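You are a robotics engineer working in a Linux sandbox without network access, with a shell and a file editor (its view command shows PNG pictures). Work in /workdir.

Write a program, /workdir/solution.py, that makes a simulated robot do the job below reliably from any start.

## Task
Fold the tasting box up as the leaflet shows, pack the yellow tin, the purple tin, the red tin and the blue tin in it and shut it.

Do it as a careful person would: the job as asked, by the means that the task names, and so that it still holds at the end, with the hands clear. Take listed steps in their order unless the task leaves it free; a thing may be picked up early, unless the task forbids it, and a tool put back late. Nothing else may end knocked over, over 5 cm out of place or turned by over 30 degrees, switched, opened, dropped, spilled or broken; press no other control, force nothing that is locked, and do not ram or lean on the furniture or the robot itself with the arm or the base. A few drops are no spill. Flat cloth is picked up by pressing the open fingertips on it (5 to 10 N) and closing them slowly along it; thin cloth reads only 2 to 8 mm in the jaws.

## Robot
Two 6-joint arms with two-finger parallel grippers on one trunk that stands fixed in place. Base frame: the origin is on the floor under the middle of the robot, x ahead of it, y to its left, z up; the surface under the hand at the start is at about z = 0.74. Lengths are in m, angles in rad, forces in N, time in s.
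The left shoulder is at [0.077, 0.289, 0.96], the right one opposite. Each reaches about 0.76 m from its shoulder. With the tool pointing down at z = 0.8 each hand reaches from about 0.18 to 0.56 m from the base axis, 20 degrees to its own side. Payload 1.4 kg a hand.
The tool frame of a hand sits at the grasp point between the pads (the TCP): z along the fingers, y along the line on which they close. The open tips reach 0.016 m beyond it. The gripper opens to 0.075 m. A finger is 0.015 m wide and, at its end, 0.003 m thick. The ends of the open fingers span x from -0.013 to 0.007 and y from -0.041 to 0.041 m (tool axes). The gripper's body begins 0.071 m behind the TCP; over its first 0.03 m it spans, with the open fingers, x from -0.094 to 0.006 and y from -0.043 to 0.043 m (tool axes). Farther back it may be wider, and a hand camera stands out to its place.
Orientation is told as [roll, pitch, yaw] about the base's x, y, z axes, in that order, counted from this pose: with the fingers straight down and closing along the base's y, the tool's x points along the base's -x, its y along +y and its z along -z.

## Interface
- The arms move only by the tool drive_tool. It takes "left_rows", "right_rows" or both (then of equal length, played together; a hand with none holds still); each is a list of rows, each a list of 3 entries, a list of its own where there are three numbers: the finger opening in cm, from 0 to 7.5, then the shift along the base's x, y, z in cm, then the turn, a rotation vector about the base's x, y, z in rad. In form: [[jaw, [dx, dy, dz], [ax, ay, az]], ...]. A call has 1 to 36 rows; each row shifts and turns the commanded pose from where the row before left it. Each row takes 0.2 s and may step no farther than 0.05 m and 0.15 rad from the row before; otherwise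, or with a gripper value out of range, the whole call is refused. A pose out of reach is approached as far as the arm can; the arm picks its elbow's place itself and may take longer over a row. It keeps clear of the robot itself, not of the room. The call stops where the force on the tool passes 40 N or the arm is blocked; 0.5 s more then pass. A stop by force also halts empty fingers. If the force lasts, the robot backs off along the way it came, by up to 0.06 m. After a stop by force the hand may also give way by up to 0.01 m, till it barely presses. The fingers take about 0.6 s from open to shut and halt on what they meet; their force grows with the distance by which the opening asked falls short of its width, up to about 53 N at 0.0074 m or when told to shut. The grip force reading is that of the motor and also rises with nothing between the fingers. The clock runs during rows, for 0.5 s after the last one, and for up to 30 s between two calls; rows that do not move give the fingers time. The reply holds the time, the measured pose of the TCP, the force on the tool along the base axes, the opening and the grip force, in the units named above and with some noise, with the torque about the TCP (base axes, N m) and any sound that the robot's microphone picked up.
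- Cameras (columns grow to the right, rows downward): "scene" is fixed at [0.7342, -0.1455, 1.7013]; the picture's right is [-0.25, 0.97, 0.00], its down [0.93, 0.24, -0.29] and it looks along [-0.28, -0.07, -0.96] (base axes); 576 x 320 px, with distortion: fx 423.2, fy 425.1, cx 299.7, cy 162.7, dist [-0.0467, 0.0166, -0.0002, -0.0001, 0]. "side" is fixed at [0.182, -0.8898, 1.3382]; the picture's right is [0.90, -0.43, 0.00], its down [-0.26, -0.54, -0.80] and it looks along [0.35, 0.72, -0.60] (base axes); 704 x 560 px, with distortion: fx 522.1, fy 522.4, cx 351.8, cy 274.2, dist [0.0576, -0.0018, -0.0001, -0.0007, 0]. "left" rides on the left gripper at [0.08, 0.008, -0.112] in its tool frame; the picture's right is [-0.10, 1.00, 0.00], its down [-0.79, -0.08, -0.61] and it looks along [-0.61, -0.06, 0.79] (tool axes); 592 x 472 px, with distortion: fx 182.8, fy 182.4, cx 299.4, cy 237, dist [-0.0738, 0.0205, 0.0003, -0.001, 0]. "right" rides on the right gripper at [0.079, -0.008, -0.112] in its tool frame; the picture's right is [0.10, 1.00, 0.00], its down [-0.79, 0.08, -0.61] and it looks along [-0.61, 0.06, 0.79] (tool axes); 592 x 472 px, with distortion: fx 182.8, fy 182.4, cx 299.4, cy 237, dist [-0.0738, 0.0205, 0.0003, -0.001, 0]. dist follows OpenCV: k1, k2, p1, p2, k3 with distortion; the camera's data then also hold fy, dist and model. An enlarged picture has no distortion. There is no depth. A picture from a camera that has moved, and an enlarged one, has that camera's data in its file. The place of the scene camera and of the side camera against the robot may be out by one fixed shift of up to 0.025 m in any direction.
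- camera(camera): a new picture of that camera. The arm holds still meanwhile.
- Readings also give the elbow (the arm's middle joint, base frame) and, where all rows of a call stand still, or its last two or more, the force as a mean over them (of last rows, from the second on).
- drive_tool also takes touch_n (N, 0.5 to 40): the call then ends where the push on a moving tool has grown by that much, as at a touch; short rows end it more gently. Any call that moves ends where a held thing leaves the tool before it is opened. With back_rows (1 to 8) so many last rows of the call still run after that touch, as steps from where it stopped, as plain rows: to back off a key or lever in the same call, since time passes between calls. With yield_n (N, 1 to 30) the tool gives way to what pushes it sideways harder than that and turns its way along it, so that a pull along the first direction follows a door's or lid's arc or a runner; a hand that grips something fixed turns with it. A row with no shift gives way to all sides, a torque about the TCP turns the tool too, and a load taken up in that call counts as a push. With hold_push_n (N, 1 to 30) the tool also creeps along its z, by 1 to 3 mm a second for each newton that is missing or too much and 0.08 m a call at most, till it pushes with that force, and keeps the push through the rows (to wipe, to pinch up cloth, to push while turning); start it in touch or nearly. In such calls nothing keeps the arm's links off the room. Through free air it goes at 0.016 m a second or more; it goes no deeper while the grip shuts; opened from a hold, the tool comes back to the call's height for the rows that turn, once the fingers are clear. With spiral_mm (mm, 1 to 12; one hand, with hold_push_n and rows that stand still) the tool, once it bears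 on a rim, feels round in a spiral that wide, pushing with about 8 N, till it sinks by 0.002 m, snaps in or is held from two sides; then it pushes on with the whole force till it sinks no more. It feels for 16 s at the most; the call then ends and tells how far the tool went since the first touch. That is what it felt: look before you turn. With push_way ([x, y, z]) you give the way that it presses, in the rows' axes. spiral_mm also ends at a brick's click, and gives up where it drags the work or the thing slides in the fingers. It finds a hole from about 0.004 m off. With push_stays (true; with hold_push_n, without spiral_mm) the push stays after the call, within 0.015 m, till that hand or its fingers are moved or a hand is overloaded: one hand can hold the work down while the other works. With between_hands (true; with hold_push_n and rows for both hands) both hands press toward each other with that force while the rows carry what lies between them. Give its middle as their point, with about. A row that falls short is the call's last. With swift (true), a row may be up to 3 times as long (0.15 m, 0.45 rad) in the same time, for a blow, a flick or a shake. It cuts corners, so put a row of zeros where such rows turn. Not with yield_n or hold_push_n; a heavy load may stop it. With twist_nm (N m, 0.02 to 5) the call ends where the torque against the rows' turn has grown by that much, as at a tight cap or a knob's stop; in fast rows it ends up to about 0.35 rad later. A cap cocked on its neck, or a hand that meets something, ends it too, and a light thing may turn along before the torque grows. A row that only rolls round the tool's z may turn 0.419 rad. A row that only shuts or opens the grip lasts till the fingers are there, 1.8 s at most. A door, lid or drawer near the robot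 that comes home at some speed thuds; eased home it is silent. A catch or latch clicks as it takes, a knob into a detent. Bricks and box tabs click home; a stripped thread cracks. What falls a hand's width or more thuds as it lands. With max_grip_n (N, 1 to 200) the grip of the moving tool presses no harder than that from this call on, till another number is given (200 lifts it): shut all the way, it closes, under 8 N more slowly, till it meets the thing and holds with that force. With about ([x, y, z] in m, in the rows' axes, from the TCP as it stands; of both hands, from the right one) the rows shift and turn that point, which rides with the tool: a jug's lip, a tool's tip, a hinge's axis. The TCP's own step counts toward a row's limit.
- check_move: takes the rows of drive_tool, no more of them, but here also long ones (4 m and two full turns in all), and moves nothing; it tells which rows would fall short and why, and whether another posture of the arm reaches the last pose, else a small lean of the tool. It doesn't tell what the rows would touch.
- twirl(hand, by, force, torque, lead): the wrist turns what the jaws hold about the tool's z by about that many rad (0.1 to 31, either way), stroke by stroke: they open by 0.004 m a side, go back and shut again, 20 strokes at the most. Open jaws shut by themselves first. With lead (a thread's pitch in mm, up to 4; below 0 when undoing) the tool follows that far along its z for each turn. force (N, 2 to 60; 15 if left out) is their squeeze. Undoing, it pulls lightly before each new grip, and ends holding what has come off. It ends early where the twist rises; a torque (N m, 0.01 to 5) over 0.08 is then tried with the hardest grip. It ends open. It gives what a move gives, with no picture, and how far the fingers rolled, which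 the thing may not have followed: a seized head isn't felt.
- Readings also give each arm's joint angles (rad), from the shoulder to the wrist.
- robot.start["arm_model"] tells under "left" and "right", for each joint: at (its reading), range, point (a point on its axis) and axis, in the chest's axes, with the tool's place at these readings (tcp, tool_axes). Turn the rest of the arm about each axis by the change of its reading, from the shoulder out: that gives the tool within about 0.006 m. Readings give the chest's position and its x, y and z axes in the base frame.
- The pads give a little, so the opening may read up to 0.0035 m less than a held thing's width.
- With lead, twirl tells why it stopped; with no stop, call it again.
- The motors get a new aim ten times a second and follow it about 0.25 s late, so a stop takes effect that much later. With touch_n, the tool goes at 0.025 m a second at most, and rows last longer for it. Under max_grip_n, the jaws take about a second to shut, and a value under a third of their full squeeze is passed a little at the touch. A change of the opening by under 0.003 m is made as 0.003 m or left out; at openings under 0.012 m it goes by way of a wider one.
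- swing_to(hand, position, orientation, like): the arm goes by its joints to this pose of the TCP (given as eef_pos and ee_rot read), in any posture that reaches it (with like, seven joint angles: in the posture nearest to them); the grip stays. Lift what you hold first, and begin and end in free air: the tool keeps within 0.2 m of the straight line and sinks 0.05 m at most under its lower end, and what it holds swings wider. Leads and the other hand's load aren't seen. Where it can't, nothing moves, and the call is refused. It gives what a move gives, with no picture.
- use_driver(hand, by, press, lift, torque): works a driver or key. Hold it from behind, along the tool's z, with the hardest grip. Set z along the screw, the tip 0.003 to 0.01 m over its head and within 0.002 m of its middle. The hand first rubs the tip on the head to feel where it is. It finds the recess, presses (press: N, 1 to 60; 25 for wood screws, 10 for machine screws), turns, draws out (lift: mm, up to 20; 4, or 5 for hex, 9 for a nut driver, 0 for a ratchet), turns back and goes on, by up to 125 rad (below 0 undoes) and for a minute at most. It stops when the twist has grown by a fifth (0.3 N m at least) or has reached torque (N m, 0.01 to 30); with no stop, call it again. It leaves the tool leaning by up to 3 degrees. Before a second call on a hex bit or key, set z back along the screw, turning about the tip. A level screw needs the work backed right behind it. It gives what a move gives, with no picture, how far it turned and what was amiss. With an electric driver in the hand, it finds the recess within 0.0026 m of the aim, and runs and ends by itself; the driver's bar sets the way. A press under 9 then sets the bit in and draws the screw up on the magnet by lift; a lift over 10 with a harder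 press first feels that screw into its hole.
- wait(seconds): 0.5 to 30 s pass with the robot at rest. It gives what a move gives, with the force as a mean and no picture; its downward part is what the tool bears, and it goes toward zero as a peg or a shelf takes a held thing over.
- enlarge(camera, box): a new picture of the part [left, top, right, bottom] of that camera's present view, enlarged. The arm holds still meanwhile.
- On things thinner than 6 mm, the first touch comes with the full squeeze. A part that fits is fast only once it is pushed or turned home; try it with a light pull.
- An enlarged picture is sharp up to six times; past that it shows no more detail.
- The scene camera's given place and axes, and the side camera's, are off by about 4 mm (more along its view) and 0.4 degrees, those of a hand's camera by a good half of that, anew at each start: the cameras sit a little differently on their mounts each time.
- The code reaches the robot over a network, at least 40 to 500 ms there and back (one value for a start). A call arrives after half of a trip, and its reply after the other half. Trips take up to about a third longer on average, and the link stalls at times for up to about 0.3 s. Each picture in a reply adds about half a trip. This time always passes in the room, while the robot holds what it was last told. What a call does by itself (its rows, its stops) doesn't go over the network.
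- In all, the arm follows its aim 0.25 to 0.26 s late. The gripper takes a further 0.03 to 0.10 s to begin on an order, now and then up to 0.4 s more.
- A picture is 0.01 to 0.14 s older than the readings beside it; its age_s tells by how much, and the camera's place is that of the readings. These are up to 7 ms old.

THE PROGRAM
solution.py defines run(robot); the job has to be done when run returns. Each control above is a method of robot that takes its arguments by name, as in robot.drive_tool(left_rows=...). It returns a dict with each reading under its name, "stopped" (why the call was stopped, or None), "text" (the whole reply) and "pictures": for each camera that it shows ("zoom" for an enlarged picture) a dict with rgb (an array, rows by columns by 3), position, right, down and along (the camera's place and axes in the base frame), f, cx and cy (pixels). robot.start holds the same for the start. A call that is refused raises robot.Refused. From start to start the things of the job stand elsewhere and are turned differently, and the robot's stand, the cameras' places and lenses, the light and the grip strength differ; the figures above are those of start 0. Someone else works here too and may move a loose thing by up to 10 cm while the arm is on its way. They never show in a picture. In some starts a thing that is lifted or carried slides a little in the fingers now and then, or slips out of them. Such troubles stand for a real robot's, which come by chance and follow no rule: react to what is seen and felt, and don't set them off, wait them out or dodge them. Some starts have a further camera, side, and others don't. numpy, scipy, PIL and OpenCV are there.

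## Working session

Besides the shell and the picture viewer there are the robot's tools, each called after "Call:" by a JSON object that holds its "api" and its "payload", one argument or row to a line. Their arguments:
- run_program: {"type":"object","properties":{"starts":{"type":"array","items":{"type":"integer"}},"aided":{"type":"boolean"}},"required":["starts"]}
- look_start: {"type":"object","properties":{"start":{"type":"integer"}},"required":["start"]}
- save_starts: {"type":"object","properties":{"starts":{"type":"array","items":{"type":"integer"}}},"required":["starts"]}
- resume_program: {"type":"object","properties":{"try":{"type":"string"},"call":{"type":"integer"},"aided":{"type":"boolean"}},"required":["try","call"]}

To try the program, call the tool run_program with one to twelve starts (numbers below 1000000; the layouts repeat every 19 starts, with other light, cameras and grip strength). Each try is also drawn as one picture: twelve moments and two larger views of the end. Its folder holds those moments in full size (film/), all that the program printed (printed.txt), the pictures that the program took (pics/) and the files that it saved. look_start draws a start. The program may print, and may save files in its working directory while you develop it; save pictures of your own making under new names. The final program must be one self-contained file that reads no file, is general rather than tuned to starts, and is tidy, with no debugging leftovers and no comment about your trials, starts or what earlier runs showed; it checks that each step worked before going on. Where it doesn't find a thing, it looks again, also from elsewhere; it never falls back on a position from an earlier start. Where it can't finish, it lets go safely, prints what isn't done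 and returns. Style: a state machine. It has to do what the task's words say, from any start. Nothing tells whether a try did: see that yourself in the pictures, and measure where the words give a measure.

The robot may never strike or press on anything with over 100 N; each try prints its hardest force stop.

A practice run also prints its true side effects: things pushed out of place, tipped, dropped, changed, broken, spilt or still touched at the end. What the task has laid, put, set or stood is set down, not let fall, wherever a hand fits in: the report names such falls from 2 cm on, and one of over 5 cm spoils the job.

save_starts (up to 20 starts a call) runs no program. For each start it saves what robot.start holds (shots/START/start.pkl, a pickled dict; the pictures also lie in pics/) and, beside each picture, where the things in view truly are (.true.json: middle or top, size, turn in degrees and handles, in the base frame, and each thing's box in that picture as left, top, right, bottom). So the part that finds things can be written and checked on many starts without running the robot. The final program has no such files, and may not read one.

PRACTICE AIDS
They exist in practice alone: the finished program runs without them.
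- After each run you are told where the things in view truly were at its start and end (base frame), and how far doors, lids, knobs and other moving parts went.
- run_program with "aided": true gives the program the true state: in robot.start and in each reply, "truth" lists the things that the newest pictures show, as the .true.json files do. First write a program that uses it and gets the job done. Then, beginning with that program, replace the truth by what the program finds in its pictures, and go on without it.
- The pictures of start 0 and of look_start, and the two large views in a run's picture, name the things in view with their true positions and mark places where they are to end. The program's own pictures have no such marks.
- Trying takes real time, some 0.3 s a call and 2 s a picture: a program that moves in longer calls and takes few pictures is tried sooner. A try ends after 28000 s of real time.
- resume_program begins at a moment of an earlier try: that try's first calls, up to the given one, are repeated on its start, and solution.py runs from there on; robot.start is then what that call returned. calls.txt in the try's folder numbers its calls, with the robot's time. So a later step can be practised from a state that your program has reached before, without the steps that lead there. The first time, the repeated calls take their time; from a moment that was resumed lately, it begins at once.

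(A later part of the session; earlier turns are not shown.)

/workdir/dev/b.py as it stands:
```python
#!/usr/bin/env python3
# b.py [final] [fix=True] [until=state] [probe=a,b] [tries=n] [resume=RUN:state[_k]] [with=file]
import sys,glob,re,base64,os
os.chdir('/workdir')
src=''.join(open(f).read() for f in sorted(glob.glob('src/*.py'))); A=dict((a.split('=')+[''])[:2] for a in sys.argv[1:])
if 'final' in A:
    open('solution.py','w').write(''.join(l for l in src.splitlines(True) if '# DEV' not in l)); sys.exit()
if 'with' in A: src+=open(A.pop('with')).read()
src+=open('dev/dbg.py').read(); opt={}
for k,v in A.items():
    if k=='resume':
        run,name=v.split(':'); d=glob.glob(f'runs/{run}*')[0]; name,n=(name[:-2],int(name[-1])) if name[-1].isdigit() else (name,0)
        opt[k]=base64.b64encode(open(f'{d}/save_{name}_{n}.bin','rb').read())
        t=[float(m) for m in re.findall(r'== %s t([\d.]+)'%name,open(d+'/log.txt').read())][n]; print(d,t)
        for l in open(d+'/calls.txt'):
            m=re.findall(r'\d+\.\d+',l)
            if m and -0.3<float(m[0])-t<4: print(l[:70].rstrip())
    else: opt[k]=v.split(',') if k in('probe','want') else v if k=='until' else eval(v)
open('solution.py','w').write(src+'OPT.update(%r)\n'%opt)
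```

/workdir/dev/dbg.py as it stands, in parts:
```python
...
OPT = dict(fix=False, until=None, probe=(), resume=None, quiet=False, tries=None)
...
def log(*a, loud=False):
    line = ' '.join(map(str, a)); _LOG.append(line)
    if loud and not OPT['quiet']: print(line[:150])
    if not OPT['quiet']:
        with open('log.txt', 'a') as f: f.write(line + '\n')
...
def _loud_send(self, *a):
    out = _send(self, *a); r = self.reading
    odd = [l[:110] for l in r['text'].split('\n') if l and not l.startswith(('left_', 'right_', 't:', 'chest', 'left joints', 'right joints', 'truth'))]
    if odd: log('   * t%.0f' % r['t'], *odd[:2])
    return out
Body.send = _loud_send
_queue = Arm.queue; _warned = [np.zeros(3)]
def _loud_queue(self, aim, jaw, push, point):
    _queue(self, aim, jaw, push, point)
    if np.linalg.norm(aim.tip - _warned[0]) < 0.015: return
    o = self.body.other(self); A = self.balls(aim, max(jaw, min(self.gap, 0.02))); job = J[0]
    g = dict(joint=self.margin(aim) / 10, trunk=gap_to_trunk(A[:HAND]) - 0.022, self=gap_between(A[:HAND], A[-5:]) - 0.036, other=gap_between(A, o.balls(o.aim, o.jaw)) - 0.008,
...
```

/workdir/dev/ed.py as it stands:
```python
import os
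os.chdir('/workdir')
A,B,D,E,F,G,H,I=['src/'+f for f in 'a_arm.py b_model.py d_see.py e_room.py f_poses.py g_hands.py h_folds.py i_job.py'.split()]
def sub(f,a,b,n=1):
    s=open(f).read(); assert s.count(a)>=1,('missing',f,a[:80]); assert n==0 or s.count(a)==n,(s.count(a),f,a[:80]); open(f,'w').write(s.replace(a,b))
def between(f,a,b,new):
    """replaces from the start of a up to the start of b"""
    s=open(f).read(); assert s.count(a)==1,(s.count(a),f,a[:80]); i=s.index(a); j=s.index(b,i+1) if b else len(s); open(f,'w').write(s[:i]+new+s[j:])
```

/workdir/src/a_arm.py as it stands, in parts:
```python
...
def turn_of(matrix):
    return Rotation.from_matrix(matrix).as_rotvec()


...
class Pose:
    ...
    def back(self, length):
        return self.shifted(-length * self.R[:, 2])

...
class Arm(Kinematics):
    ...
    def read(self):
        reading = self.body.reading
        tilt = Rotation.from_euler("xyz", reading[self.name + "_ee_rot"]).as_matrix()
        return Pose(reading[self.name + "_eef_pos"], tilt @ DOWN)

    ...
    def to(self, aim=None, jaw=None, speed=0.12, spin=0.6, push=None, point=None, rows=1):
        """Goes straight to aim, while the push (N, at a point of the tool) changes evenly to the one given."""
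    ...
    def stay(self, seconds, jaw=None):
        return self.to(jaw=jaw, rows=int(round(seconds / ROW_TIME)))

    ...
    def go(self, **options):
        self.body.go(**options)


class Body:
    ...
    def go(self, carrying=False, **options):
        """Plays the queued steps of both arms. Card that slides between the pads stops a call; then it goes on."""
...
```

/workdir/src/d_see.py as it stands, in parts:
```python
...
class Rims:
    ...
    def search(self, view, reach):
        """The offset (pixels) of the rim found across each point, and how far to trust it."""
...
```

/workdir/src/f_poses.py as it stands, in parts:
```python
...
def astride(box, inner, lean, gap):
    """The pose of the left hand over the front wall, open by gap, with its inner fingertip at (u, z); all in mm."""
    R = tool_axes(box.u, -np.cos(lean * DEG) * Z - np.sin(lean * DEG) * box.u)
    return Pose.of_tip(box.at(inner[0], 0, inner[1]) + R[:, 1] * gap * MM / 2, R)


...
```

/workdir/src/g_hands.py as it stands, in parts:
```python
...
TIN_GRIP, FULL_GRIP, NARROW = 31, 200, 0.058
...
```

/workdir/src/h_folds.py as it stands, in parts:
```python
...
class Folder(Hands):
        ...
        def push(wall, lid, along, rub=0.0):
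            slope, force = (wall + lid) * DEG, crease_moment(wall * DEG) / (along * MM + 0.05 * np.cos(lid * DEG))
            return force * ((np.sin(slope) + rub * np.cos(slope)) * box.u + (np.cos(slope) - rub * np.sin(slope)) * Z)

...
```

Call:
{"api": "resume_program", "payload": {
  "try": "055_start0",
  "call": 135,
  "aided": true
}}

```text
start 0: the program ran to its end; ended at 461 s after 59 calls; force stops 0; side effects: none; picture: runs/056_start0/film.png
truly, at the start (base frame, m): tasting box middle [0.345, -0.209, 0.741], turned 164.0 degrees; tin middle [0.377, 0.12, 0.756], turned 32.0 degrees; tasting box inside top [0.344, -0.211, 0.743], turned 164.0 degrees; tin middle [0.649, 0.095, 0.756], turned -152.0 degrees; tin middle [0.29, 0.169, 0.756], turned -21.0 degrees; tin middle [0.554, -0.001, 0.756], turned -179.0 degrees; tasting box front wall middle [0.375, -0.107, 0.741], turned to -0.0 degrees (shut 90.0, open 0.0); tasting box right front ear middle [0.273, -0.076, 0.741], turned to -0.0 degrees (shut 90.0, open 0.0); tasting box right side middle [0.243, -0.179, 0.741], turned to -0.0 degrees (shut 90.0, open 0.0); tasting box wall top middle [0.383, -0.079, 0.741], turned to -0.0 degrees (shut 90.0, open 0.0); tasting box inner wall middle [0.391, -0.053, 0.741], turned to -0.0 degrees (shut 90.0, open 0.0); tasting box left front ear middle [0.477, -0.136, 0.741], turned to -0.0 degrees (shut 90.0, open 0.0); tasting box left side middle [0.447, -0.239, 0.741], turned to -0.0 degrees (shut 90.0, open 0.0); tasting box right back ear middle [0.213, -0.281, 0.741], turned to 0.0 degrees (shut 90.0, open 0.0); tasting box back wall middle [0.315, -0.311, 0.741], turned to -0.0 degrees (shut 90.0, open 0.0); tasting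 box left back ear middle [0.417, -0.341, 0.741], turned to 0.0 degrees (shut 90.0, open 0.0)
truly, at the end (base frame, m): tasting box middle [0.369, -0.095, 0.742], turned 173.0 degrees; tin middle [0.515, 0.133, 0.756], turned 41.0 degrees; tasting box inside top [0.368, -0.097, 0.743], turned 173.0 degrees; tin middle [0.649, 0.095, 0.756], turned -152.0 degrees; tin middle [0.29, 0.169, 0.756], turned -21.0 degrees; tin middle [0.554, -0.001, 0.756], turned -179.0 degrees; tasting box lid flap middle [0.331, -0.398, 0.742], turned to 0.0 degrees (shut 90.0, open 0.0); tasting box lid middle [0.343, -0.302, 0.741], turned to 0.0 degrees (shut 90.0, open 0.0); tasting box right lid wing middle [0.247, -0.293, 0.742], turned to 0.0 degrees (shut 90.0, open 0.0); tasting box left lid wing middle [0.438, -0.317, 0.742], turned to 0.0 degrees (shut 90.0, open 0.0); tasting box back wall middle [0.355, -0.201, 0.741], turned to -0.0 degrees (shut 90.0, open 0.0); tasting box right back ear middle [0.304, -0.169, 0.768], turned to 84.2 degrees (shut 90.0, open 0.0); tasting box left back ear middle [0.413, -0.183, 0.768], turned to 84.3 degrees (shut 90.0, open 0.0); tasting box inner wall middle [0.389, 0.066, 0.743], turned to 3.1 degrees (shut 90.0, open 0.0); tasting box wall top middle [0.385, 0.039, 0.742], turned to 0.5 degrees (shut 90.0, open 0.0); tasting box right front ear middle [0.325, -0.008, 0.768], turned to 84.7 degrees (shut 90.0, open 0.0)
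truly, parts that move: tasting box front wall turns from 90 (shut) to 0 (open) degrees: -0 at the start, -0.7 to 0.1 on the way, 0 at the end; tasting box right front ear turns from 90 (shut) to 0 (open) degrees: -0 at the start, -73.4 to 146.4 on the way, 84.7 at the end; tasting box right side turns from 90 (shut) to 0 (open) degrees: -0 at the start, -0 to 159.4 on the way, 86.1 at the end; tasting box wall top turns from 90 (shut) to 0 (open) degrees: -0 at the start, -1.5 to 0.5 on the way, 0.5 at the end; tasting box inner wall turns from 90 (shut) to 0 (open) degrees: -0 at the start, -0 to 3.5 on the way, 3.1 at the end; tasting box left front ear turns from 90 (shut) to 0 (open) degrees: -0 at the start, -31.8 to 143 on the way, 83.3 at the end; tasting box left side turns from 90 (shut) to 0 (open) degrees: -0 at the start, -0 to 147.8 on the way, 87.3 at the end; tasting box right back ear turns from 90 (shut) to 0 (open) degrees: 0 at the start, -73.3 to 145.6 on the way, 84.2 at the end
TROUBLE front_wall t449 ['front_wall', 'lift_flap']: the inner wall stays flat
END FRONT_WALL t458 real 105 cpu 3 looks 36
```

```bash
cd /workdir && d=$(ls -d runs/* | tail -1); grep -A60 "hold_down" $d/log.txt | grep "roll_front\|press_wall\|\*\|true\|!!" | sed 's/ R g.*//' | cut -c1-120 | sed -n '6,36p'
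```

```text
(no output)
```

```bash
cd /workdir && cut -c1-130 runs/056_start0/log.txt | head -32; for s in 0 4 7 11 13 18; do echo "$s:" $(grep "look.* iw=" runs/055_start$s/log.txt | head -4| grep -o "iw=[0-9~/.-]*"); done
```

```text
== front_wall t345.5 cpu 0
 348 rest<front_wall L g74.5/0 at 367,114,165 P 0,0,0 F -0,-3,0 off 1,0,1
 352 lift_flap R g75.0/0 at 152,9,70 P 0,0,0 F -4,3,-1 off 0,-1,2
  look29 r q0.96 0.355 -0.070 85 err -10 -1 -1 
 355 meet_edge R g75.0/0 at 154,10,12 P 0,0,0 F 1,-0,-0 off -1,-0,3
 357 land<meet_edge R g74.5/0 at 155,11,-1 P 0,0,-24 F -4,1,23 off -0,1,-1
 358 meet_edge R g69.3/0 at 157,11,-1 P 0,0,-24 F 2,-2,24 off 4,1,0
 360 meet_edge R g67.2/4 at 155,11,-1 P 0,0,-24 F 3,-2,24 off 4,1,0
   * t367 stopped in row 28 (right hand): the held thing left the tool; the commanded pose is now the measured one
 370 lift_flap R g40.7/0 at 142,16,7 P 0,0,-24 F 2,6,28 off -3,6,-11
 374 lift_flap R g74.8/0 at 145,11,47 P 0,0,0 F -5,4,1 off -10,1,-10
 375 lift_flap R g74.8/0 at 141,12,52 P 0,0,0 F 6,-5,-1 off -10,2,-16
  look30 r q0.87 0.359 -0.074 85 err -7 0 -0 iw=5~2/4
 377 meet_edge R g74.8/0 at 147,14,5 P 0,0,0 F -6,5,3 off -8,4,-4
 380 land<meet_edge R g74.1/0 at 150,15,3 P 0,0,-24 F -6,2,28 off -9,5,3
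 381 meet_edge R g70.8/0 at 148,16,2 P 0,0,-24 F -5,3,26 off -0,6,-2
 383 meet_edge R g67.2/0 at 148,17,-0 P 0,0,-24 F -0,0,26 off 2,7,-4
 384 meet_edge R g63.8/0 at 150,16,0 P 0,0,-24 F -0,0,26 off 6,6,-4
 385 meet_edge R g60.7/0 at 151,17,0 P 0,0,-24 F -1,1,25 off 8,7,-4
 386 meet_edge R g56.7/0 at 152,17,-1 P 0,0,-24 F 2,1,22 off 11,7,-5
 388 meet_edge R g53.6/0 at 154,17,-1 P 0,0,-24 F 1,1,24 off 15,7,-5
 389 meet_edge R g50.2/3 at 154,18,-2 P 0,0,-24 F 3,1,24 off 17,8,-6
 390 meet_edge R g46.8/3 at 154,18,-1 P 0,0,-24 F 2,0,24 off 18,8,-6
 392 meet_edge R g43.0/2 at 153,17,-1 P 0,0,-24 F 3,1,25 off 19,7,-6
 394 lift_flap R g74.8/0 at 145,14,48 P 0,0,0 F 4,-3,-0 off -10,4,-14
 395 lift_flap R g74.8/0 at 142,14,53 P 0,0,0 F 3,-2,-1 off -10,4,-15
  look31 r q0.88 0.354 -0.081 84 err -12 -2 -1 iw=4~2/4
 398 meet_edge R g74.8/0 at 146,14,5 P 0,0,0 F -4,3,2 off -9,4,-4
 400 land<meet_edge R g74.1/0 at 148,14,2 P 0,0,-24 F -8,2,28 off -12,4,3
 402 meet_edge R g70.8/0 at 147,17,0 P 0,0,-24 F -2,-0,25 off 0,7,-3
 403 meet_edge R g67.2/0 at 148,17,0 P 0,0,-24 F -3,1,25 off 4,7,-4
 404 meet_edge R g64.0/0 at 150,16,-0 P 0,0,-24 F -3,1,24 off 7,6,-4
0: iw=6~2/4 iw=21~2/18 iw=82~4/ iw=82~4/
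4: iw=18~2/15 iw=97~4/ iw=97~4/ iw=98~4/
7: iw=16~2/15 iw=90~0/84
11: iw=16~2/14
13: iw=14~2/12 iw=125~4/64 iw=71~17/81 iw=-3~13/81
18: iw=17~2/15 iw=88~16/ iw=126~2/ iw=128~2/108
```

```bash
cd /workdir && python3 - <<'EOF'
exec(open('/workdir/dev/ed.py').read())
sub('dev/dbg.py',"""    if odd: log('   * t%.0f' % r['t'], *odd[:2])
""","""    if odd: log('   * t%.0f' % r['t'], *odd[:2])
    if r['stopped']:
        m = re.search(r'row (\\d+)', r['stopped']); k = out[min(int(m[1]), len(out)) - 1] if m else out[-1]
        for arm, tr in a[0].items(): log('     stop', arm.name[0], 'cmd-read', (tr[k][0].p - arm.read.p) * 1000, turn_of(tr[k][0].R @ arm.read.R.T), 'F', arm.force, 'gap', arm.gap, arm.grip)
    elif OPT.get('drift'):
        for arm in a[0]:
            if not arm.push.any(): log('     drift', arm.name[0], (arm.read.p - arm.sent.p) * 1000, turn_of(arm.read.R @ arm.sent.R.T))
""")
EOF
dev/b.py fix=True tries=0 until=pack resume=055_start0:front_wall probe=roll_front,press_wall_top want=fw,wt,iw,lfe,rfe drift=1
```

```text
runs/055_start0 345.5
135 345.5 s drive_tool
136 348.2 s drive_tool
```

Call:
{"api": "resume_program", "payload": {
  "try": "055_start0",
  "call": 135,
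  "aided": true
}}

```text
start 0: the program ran to its end; ended at 440 s after 51 calls; force stops 0; side effects: none; picture: runs/057_start0/film.png
truly, at the start (base frame, m): tasting box middle [0.345, -0.209, 0.741], turned 164.0 degrees; tin middle [0.377, 0.12, 0.756], turned 32.0 degrees; tasting box inside top [0.344, -0.211, 0.743], turned 164.0 degrees; tin middle [0.649, 0.095, 0.756], turned -152.0 degrees; tin middle [0.29, 0.169, 0.756], turned -21.0 degrees; tin middle [0.554, -0.001, 0.756], turned -179.0 degrees; tasting box front wall middle [0.375, -0.107, 0.741], turned to -0.0 degrees (shut 90.0, open 0.0); tasting box right front ear middle [0.273, -0.076, 0.741], turned to -0.0 degrees (shut 90.0, open 0.0); tasting box right side middle [0.243, -0.179, 0.741], turned to -0.0 degrees (shut 90.0, open 0.0); tasting box wall top middle [0.383, -0.079, 0.741], turned to -0.0 degrees (shut 90.0, open 0.0); tasting box inner wall middle [0.391, -0.053, 0.741], turned to -0.0 degrees (shut 90.0, open 0.0); tasting box left front ear middle [0.477, -0.136, 0.741], turned to -0.0 degrees (shut 90.0, open 0.0); tasting box left side middle [0.447, -0.239, 0.741], turned to -0.0 degrees (shut 90.0, open 0.0); tasting box right back ear middle [0.213, -0.281, 0.741], turned to 0.0 degrees (shut 90.0, open 0.0); tasting box back wall middle [0.315, -0.311, 0.741], turned to -0.0 degrees (shut 90.0, open 0.0); tasting box left back ear middle [0.417, -0.341, 0.741], turned to 0.0 degrees (shut 90.0, open 0.0)
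truly, at the end (base frame, m): tasting box middle [0.365, -0.073, 0.742], turned 176.0 degrees; tin middle [0.515, 0.133, 0.756], turned 41.0 degrees; tasting box inside top [0.365, -0.074, 0.743], turned 176.0 degrees; tin middle [0.649, 0.095, 0.756], turned -152.0 degrees; tin middle [0.29, 0.169, 0.756], turned -21.0 degrees; tin middle [0.554, -0.001, 0.756], turned -179.0 degrees; tasting box right back ear middle [0.305, -0.149, 0.766], turned to 84.2 degrees (shut 90.0, open 0.0); tasting box wall top middle [0.371, 0.006, 0.792], turned to 88.9 degrees (shut 90.0, open 0.0); tasting box right side middle [0.284, -0.066, 0.767], turned to 90.0 degrees (shut 90.0, open 0.0); tasting box left back ear middle [0.413, -0.158, 0.767], turned to 84.3 degrees (shut 90.0, open 0.0); tasting box back wall middle [0.357, -0.179, 0.742], turned to 0.0 degrees (shut 90.0, open 0.0); tasting box front wall middle [0.371, 0.009, 0.767], turned to 89.4 degrees (shut 90.0, open 0.0); tasting box inner wall middle [0.371, 0.002, 0.767], turned to 90.3 degrees (shut 90.0, open 0.0); tasting box right front ear middle [0.319, 0.009, 0.767], turned to 89.6 degrees (shut 90.0, open 0.0); tasting box left side middle [0.447, -0.079, 0.767], turned to 89.1 degrees (shut 90.0, open 0.0); tasting box lid middle [0.349, -0.28, 0.742], turned to -0.0 degrees (shut 90.0, open 0.0)
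truly, parts that move: tasting box front wall turns from 90 (shut) to 0 (open) degrees: -0 at the start, -0.1 to 90.2 on the way, 89.4 at the end; tasting box right front ear turns from 90 (shut) to 0 (open) degrees: -0 at the start, -0 to 89.8 on the way, 89.6 at the end; tasting box right side turns from 90 (shut) to 0 (open) degrees: -0 at the start, -0 to 90 on the way, 90 at the end; tasting box wall top turns from 90 (shut) to 0 (open) degrees: -0 at the start, -0.1 to 97.1 on the way, 88.9 at the end; tasting box inner wall turns from 90 (shut) to 0 (open) degrees: -0 at the start, -0.3 to 107.4 on the way, 90.3 at the end; tasting box left front ear turns from 90 (shut) to 0 (open) degrees: -0 at the start, -0 to 94.1 on the way, 89.6 at the end; tasting box left side turns from 90 (shut) to 0 (open) degrees: -0 at the start, -0 to 90 on the way, 89.1 at the end; tasting box right back ear turns from 90 (shut) to 0 (open) degrees: 0 at the start, 0 to 84.6 on the way, 84.2 at the end
END PACK t439 real 105 cpu 2 looks 32
```

```bash
cd /workdir && d=$(ls -d runs/* | tail -1); grep -B3 -A9 "stopped" $d/log.txt | cut -c1-130 | head -40
```

```text
      true  iw=47.5 fw=88.4 wt=96.5 rfe=89.8 lfe=89.9 tab u 44.93 z 10.63 [0.365, -0.073] tilt 0
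 403 roll_front L g26.0/2 at 70,1,19 P 0,0,-3 F 1,1,3 off -2,1,-0
      true  iw=58.5 fw=88.7 wt=97.1 rfe=89.5 lfe=89.5 tab u 53.64 z 5.01 [0.365, -0.073] tilt 0
   * t406 stopped in row 5 (left hand): the held thing left the tool; the commanded pose is now the measured one
     stop l cmd-read [ 2.615  1.348 -2.178] [ 0.007 -0.011 -0.003] F [-0.6  0.2 -1. ] gap 0.0212 2.2
     drift l [-1.615 -0.648  1.778] [-0.003  0.007  0.003]
 408 roll_front L g21.2/2 at 72,2,20 P 0,0,0 F 1,3,0 off -1,2,2
      true  iw=83.7 fw=88.4 wt=78.9 rfe=89.5 lfe=89.5 tab u 59.53 z 4.99 [0.365, -0.073] tilt 0
 410 roll_front L g18.1/6 at 73,2,20 P 0,0,2 F 1,1,-1 off -1,2,2
      true  iw=86.9 fw=89.3 wt=79.7 rfe=89.6 lfe=89.6 tab u 62.86 z 3.56 [0.365, -0.073] tilt 0
     drift l [-1.064 -2.681  2.095] [-0.003  0.001  0.002]
 413 roll_front L g17.8/4 at 74,1,20 P 0,0,0 F -2,-1,0 off -3,1,2
      true  iw=86.6 fw=88.7 wt=80.4 rfe=89.5 lfe=89.5 tab u 63.21 z 3.58 [0.365, -0.073] tilt 0
```

```bash
cd /workdir && d=$(ls -d runs/* | tail -1); grep -v drift $d/log.txt | sed -n '/ 413 roll/,$p' | sed 's/ R g.*//' | cut -c1-110; grep -v drift $d/log.txt | sed -n '4,14p' | cut -c1-100
```

```text
 413 roll_front L g17.8/4 at 74,1,20 P 0,0,0 F -2,-1,0 off -3,1,2
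      true  iw=86.6 fw=88.7 wt=80.4 rfe=89.5 lfe=89.5 tab u 63.21 z 3.58 [0.365, -0.073] tilt 0
 416 roll_front L g16.8/10 at 74,1,20 P 0,0,0 F -0,1,1 off -3,1,2
      true  iw=90.2 fw=89.0 wt=78.0 rfe=89.6 lfe=89.5 tab u 64.30 z 3.53 [0.365, -0.073] tilt 0
 420 roll_front L g11.8/15 at 76,1,21 P 0,0,0 F -1,-1,1 off -1,1,3
      true  iw=107.4 fw=90.0 wt=72.8 rfe=89.6 lfe=89.6 tab u 74.99 z 2.77 [0.365, -0.073] tilt 0
 423 roll_front L g29.8/0 at 79,2,66 P 0,0,0 F -0,0,-1 off 2,2,-4
      true  wt=77.3 iw=101.7 fw=89.6 rfe=89.6 lfe=89.6 tab u 73.79 z 2.30 [0.365, -0.073] tilt 0
 426 press_wall_top L g0.0/41 at 75,-1,65 P 0,0,0 F 1,0,1 off 0,-1,5
      true  wt=77.9 iw=101.1 fw=89.6 rfe=89.6 lfe=89.6 tab u 73.77 z 2.23 [0.365, -0.073] tilt 0
   * t428 heard: click, click
 428 land<press_wall_top L g0.0/41 at 76,-1,56 P 0,0,-4 F -2,-3,4 off 1,-1,2
      true  wt=81.0 iw=98.1 fw=89.5 rfe=89.6 lfe=89.6 tab u 73.79 z 1.87 [0.365, -0.073] tilt 0
 432 press_wall_top L g0.0/41 at 75,-0,54 P 0,0,-23 F 0,-0,21 off 0,-0,0
      true  wt=88.7 iw=90.5 fw=89.6 rfe=89.6 lfe=89.6 tab u 73.79 z 0.92 [0.365, -0.073] tilt 0
 434 press_wall_top L g0.0/41 at 78,2,69 P 0,0,0 F 1,0,-1 off 3,2,-5
      true  wt=88.9 iw=90.3 fw=89.4 rfe=89.6 lfe=89.6 tab u 73.79 z 0.92 [0.365, -0.073] tilt 0
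 438 lift_off<front_wall
 439 hover<front_wall L g74.8/0 at 130,1,116 P 0,0,0 F -2,-4,0 off 0,1,-2
  look32 l q0.90 0.354 -0.076 85 err -11 -3 -1 
END PACK t439 real 105 cpu 2 looks 32
  look29 r q0.96 0.356 -0.070 85 err -9 -1 -1 
 354 meet_edge R g75.0/0 at 154,10,11 P 0,0,0 F -1,-0,-0 off -1,0,3
 357 land<meet_edge R g74.5/0 at 155,11,-1 P 0,0,-24 F -6,4,24 off -0,1,-0
 358 meet_edge R g69.7/2 at 156,11,-0 P 0,0,-24 F 3,-1,24 off 3,1,1
 360 meet_edge R g69.1/16 at 155,11,-1 P 0,0,-24 F 1,0,24 off 4,1,1
 370 lift_flap R g44.1/9 at 153,14,16 P 0,0,-24 F 6,1,21 off 9,4,-2
 373 lift_flap R g75.0/0 at 153,11,55 P 0,0,0 F -8,5,-1 off -2,1,-1
 374 lift_flap R g75.0/0 at 152,12,64 P 0,0,0 F -2,2,1 off 0,2,-5
  look30 r q0.83 0.353 -0.073 85 err -12 -1 -1 iw=17~2/15
 378 hold_down R g0.0/41 at -30,16,91 P 0,0,0 F 2,-3,-1 off -0,1,-2
 380 hold_down R g0.0/41 at -30,14,14 P 0,0,0 F 1,-0,1 off -0,-1,2
```

```bash
cd /workdir && python3 - <<'EOF'
exec(open('/workdir/dev/ed.py').read())
between(H,'        for grip in (7, 12, 20):\n            left.to(astride','    def press_wall_top','''        return self.seat_tabs()

    def seat_tabs(self):
        """Pinches the inner wall home, then eases the pinch while the pads stroke it down, so that the tabs find their slots."""
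        left = self.left
        for grip in (7, 12, 20, 20, 28, 36):
            if left.gap > 0.0125:
                left.to(astride(self.box, (72, 18), 0, 10), jaw=0, push=0, rows=8).go(max_grip_n=grip)
        if not 0.0065 < left.gap <= 0.0125:
            left.to(jaw=0.03, rows=4).to(left.aim.back(0.052)).go(max_grip_n=FULL_GRIP)
            return False
        for grip in (16, 10, 6, 3):
            left.to(astride(self.box, (72, 20), 0, 10), push=-10 * Z, rows=4).stay(0.4).go(max_grip_n=grip)
        left.to(jaw=0.03, push=0, rows=4).to(left.aim.back(0.05)).go(max_grip_n=FULL_GRIP)
        return True

''')
EOF
dev/b.py fix=True tries=0 until=pack resume=055_start0:front_wall probe=seat_tabs,press_wall_top want=fw,wt,iw drift=1; cat > dev/fw.sh <<'EOF'
d=$(ls -d runs/* | tail -${1:-1} | head -1); grep -v drift $d/log.txt | sed -n '/seat_tabs/,$p' | sed 's/ R g.*//; s/\[.*tilt 0//' | grep -v "stop l" | awk '/^      true/{printf " |%s",substr($0,11); next}{printf "\n%s",substr($0,1,66)}' | head -${2:-22}; echo; grep -B2 -A4 "stop r" $d/log.txt | cut -c1-130
EOF
```

```text
runs/055_start0 345.5
135 345.5 s drive_tool
136 348.2 s drive_tool
```

Call:
{"api": "resume_program", "payload": {
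  "try": "055_start0",
  "call": 135,
  "aided": true
}}

```text
start 0: the program ran to its end; ended at 487 s after 77 calls; force stops 0; side effects: none; picture: runs/058_start0/film.png
truly, at the start (base frame, m): tasting box middle [0.345, -0.209, 0.741], turned 164.0 degrees; tin middle [0.377, 0.12, 0.756], turned 32.0 degrees; tasting box inside top [0.344, -0.211, 0.743], turned 164.0 degrees; tin middle [0.649, 0.095, 0.756], turned -152.0 degrees; tin middle [0.29, 0.169, 0.756], turned -21.0 degrees; tin middle [0.554, -0.001, 0.756], turned -179.0 degrees; tasting box front wall middle [0.375, -0.107, 0.741], turned to -0.0 degrees (shut 90.0, open 0.0); tasting box right front ear middle [0.273, -0.076, 0.741], turned to -0.0 degrees (shut 90.0, open 0.0); tasting box right side middle [0.243, -0.179, 0.741], turned to -0.0 degrees (shut 90.0, open 0.0); tasting box wall top middle [0.383, -0.079, 0.741], turned to -0.0 degrees (shut 90.0, open 0.0); tasting box inner wall middle [0.391, -0.053, 0.741], turned to -0.0 degrees (shut 90.0, open 0.0); tasting box left front ear middle [0.477, -0.136, 0.741], turned to -0.0 degrees (shut 90.0, open 0.0); tasting box left side middle [0.447, -0.239, 0.741], turned to -0.0 degrees (shut 90.0, open 0.0); tasting box right back ear middle [0.213, -0.281, 0.741], turned to 0.0 degrees (shut 90.0, open 0.0); tasting box back wall middle [0.315, -0.311, 0.741], turned to -0.0 degrees (shut 90.0, open 0.0); tasting box left back ear middle [0.417, -0.341, 0.741], turned to 0.0 degrees (shut 90.0, open 0.0)
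truly, at the end (base frame, m): tasting box middle [0.364, -0.075, 0.742], turned 175.0 degrees; tin middle [0.515, 0.133, 0.756], turned 41.0 degrees; tasting box inside top [0.364, -0.076, 0.743], turned 175.0 degrees; tin middle [0.649, 0.095, 0.756], turned -152.0 degrees; tin middle [0.29, 0.169, 0.756], turned -21.0 degrees; tin middle [0.554, -0.001, 0.756], turned -179.0 degrees; tasting box lid flap middle [0.339, -0.379, 0.742], turned to 0.0 degrees (shut 90.0, open 0.0); tasting box lid middle [0.347, -0.282, 0.741], turned to 0.0 degrees (shut 90.0, open 0.0); tasting box right lid wing middle [0.25, -0.277, 0.742], turned to 0.0 degrees (shut 90.0, open 0.0); tasting box left lid wing middle [0.442, -0.293, 0.742], turned to 0.0 degrees (shut 90.0, open 0.0); tasting box wall top middle [0.373, 0.037, 0.784], turned to 51.5 degrees (shut 90.0, open 0.0); tasting box back wall middle [0.355, -0.181, 0.741], turned to -0.0 degrees (shut 90.0, open 0.0); tasting box right back ear middle [0.304, -0.151, 0.767], turned to 84.2 degrees (shut 90.0, open 0.0); tasting box inner wall middle [0.371, 0.012, 0.792], turned to 64.9 degrees (shut 90.0, open 0.0); tasting box left back ear middle [0.412, -0.16, 0.768], turned to 84.3 degrees (shut 90.0, open 0.0); tasting box right front ear middle [0.319, 0.009, 0.767], turned to 87.3 degrees (shut 90.0, open 0.0)
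truly, parts that move: tasting box front wall turns from 90 (shut) to 0 (open) degrees: -0 at the start, -0.1 to 90 on the way, 51.6 at the end; tasting box right front ear turns from 90 (shut) to 0 (open) degrees: -0 at the start, -0 to 89.6 on the way, 87.3 at the end; tasting box right side turns from 90 (shut) to 0 (open) degrees: -0 at the start, -0 to 90 on the way, 89.9 at the end; tasting box wall top turns from 90 (shut) to 0 (open) degrees: -0 at the start, -0.2 to 96.7 on the way, 51.5 at the end; tasting box inner wall turns from 90 (shut) to 0 (open) degrees: -0 at the start, -0 to 110.3 on the way, 64.9 at the end; tasting box left front ear turns from 90 (shut) to 0 (open) degrees: -0 at the start, -0 to 94.3 on the way, 85.2 at the end; tasting box left side turns from 90 (shut) to 0 (open) degrees: -0 at the start, -0 to 90 on the way, 87.3 at the end; tasting box right back ear turns from 90 (shut) to 0 (open) degrees: 0 at the start, 0 to 84.6 on the way, 84.2 at the end
TROUBLE front_wall t472 ['front_wall']: the tabs did not click home
END FRONT_WALL t485 real 163 cpu 2 looks 34
```

```bash
cd /workdir && sh dev/fw.sh
```

```text
 412 seat_tabs L g18.7/6 at 72,-1,20 P 0,0,0 F -2,-1,1 off -5,-1,2 |  iw=82.7 fw=88.8 wt=82.9 tab u 61.96 z 3.57 
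 415 seat_tabs L g17.4/9 at 73,-1,20 P 0,0,0 F -1,-1,0 off -4,-1,2 |  iw=86.5 fw=88.8 wt=80.5 tab u 63.21 z 3.54 
 418 seat_tabs L g14.5/15 at 74,-1,20 P 0,0,0 F -2,-3,0 off -3,-1, |  iw=99.1 fw=89.5 wt=72.6 tab u 67.50 z 3.45 
 421 seat_tabs L g8.6/26 at 75,0,20 P 0,0,0 F -0,0,2 off -2,0,2 |  iw=110.3 fw=90.0 wt=69.8 tab u 75.02 z 3.12 
 424 seat_tabs L g8.6/26 at 75,0,20 P 0,0,-10 F 0,-1,10 off -2,0,- |  iw=110.2 fw=90.0 wt=69.9 tab u 75.02 z 3.11 
 427 seat_tabs L g8.6/26 at 75,0,20 P 0,0,-10 F -0,0,10 off -2,0,- |  iw=110.2 fw=90.0 wt=69.9 tab u 75.02 z 3.11 
 429 seat_tabs L g8.6/27 at 75,0,20 P 0,0,-10 F 0,-0,10 off -2,0,- |  iw=110.1 fw=90.0 wt=69.9 tab u 74.93 z 3.11 
 432 seat_tabs L g8.6/27 at 75,0,20 P 0,0,-10 F -0,-1,10 off -2,0, |  iw=110.1 fw=90.0 wt=70.0 tab u 75.01 z 3.09 
 435 seat_tabs L g29.6/0 at 78,0,65 P 0,0,0 F -1,-1,-0 off 1,0,-5 |  wt=69.6 iw=108.6 fw=89.8 tab u 73.35 z 3.19 
 438 press_wall_top L g0.0/41 at 75,-2,62 P 0,0,0 F 0,1,0 off 0,-2 |  wt=69.6 iw=108.6 fw=89.8 tab u 73.35 z 3.19 
 440 land<press_wall_top L g0.0/40 at 76,-2,56 P 0,0,-4 F -0,0,4 o |  wt=69.6 iw=108.5 fw=89.8 tab u 73.26 z 3.20 
 444 press_wall_top L g0.0/41 at 76,-1,55 P 0,0,-23 F -0,-1,23 off |  wt=69.8 iw=108.2 fw=89.8 tab u 73.16 z 3.18 
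 446 press_wall_top L g0.0/41 at 78,1,67 P 0,0,0 F -0,-0,-2 off 3, |  wt=69.7 iw=108.2 fw=89.7 tab u 73.08 z 3.21 
 449 press_wall_top L g0.0/41 at 75,38,61 P 0,0,0 F 0,-0,1 off 0,- |  wt=69.7 iw=108.2 fw=89.7 tab u 73.08 z 3.21 
 451 land<press_wall_top L g0.0/41 at 75,37,57 P 0,0,-4 F -1,-2,6  |  wt=69.7 iw=108.1 fw=89.7 tab u 72.99 z 3.21 
 455 press_wall_top L g0.0/40 at 74,38,56 P 0,0,-23 F -0,-1,23 off |  wt=70.0 iw=107.7 fw=89.7 tab u 72.89 z 3.18 
 458 press_wall_top L g0.0/41 at 78,41,70 P 0,0,0 F -1,-0,-1 off 3 |  wt=69.8 iw=107.8 fw=89.7 tab u 72.81 z 3.21 
 460 press_wall_top L g0.0/41 at 74,-42,63 P 0,0,0 F 1,-1,0 off -1 |  wt=69.8 iw=107.7 fw=89.7 tab u 72.72 z 3.21 
 462 land<press_wall_top L g0.0/41 at 75,-42,57 P 0,0,-4 F 4,5,4 o |  wt=69.8 iw=107.7 fw=89.7 tab u 72.72 z 3.21 
 466 press_wall_top L g0.0/40 at 74,-41,56 P 0,0,-23 F -1,-0,23 of |  wt=70.1 iw=107.3 fw=89.7 tab u 72.62 z 3.18 
 469 press_wall_top L g0.0/41 at 75,-37,67 P 0,0,0 F 1,1,-3 off 0, |  wt=69.9 iw=107.4 fw=89.7 tab u 72.54 z 3.21 
```

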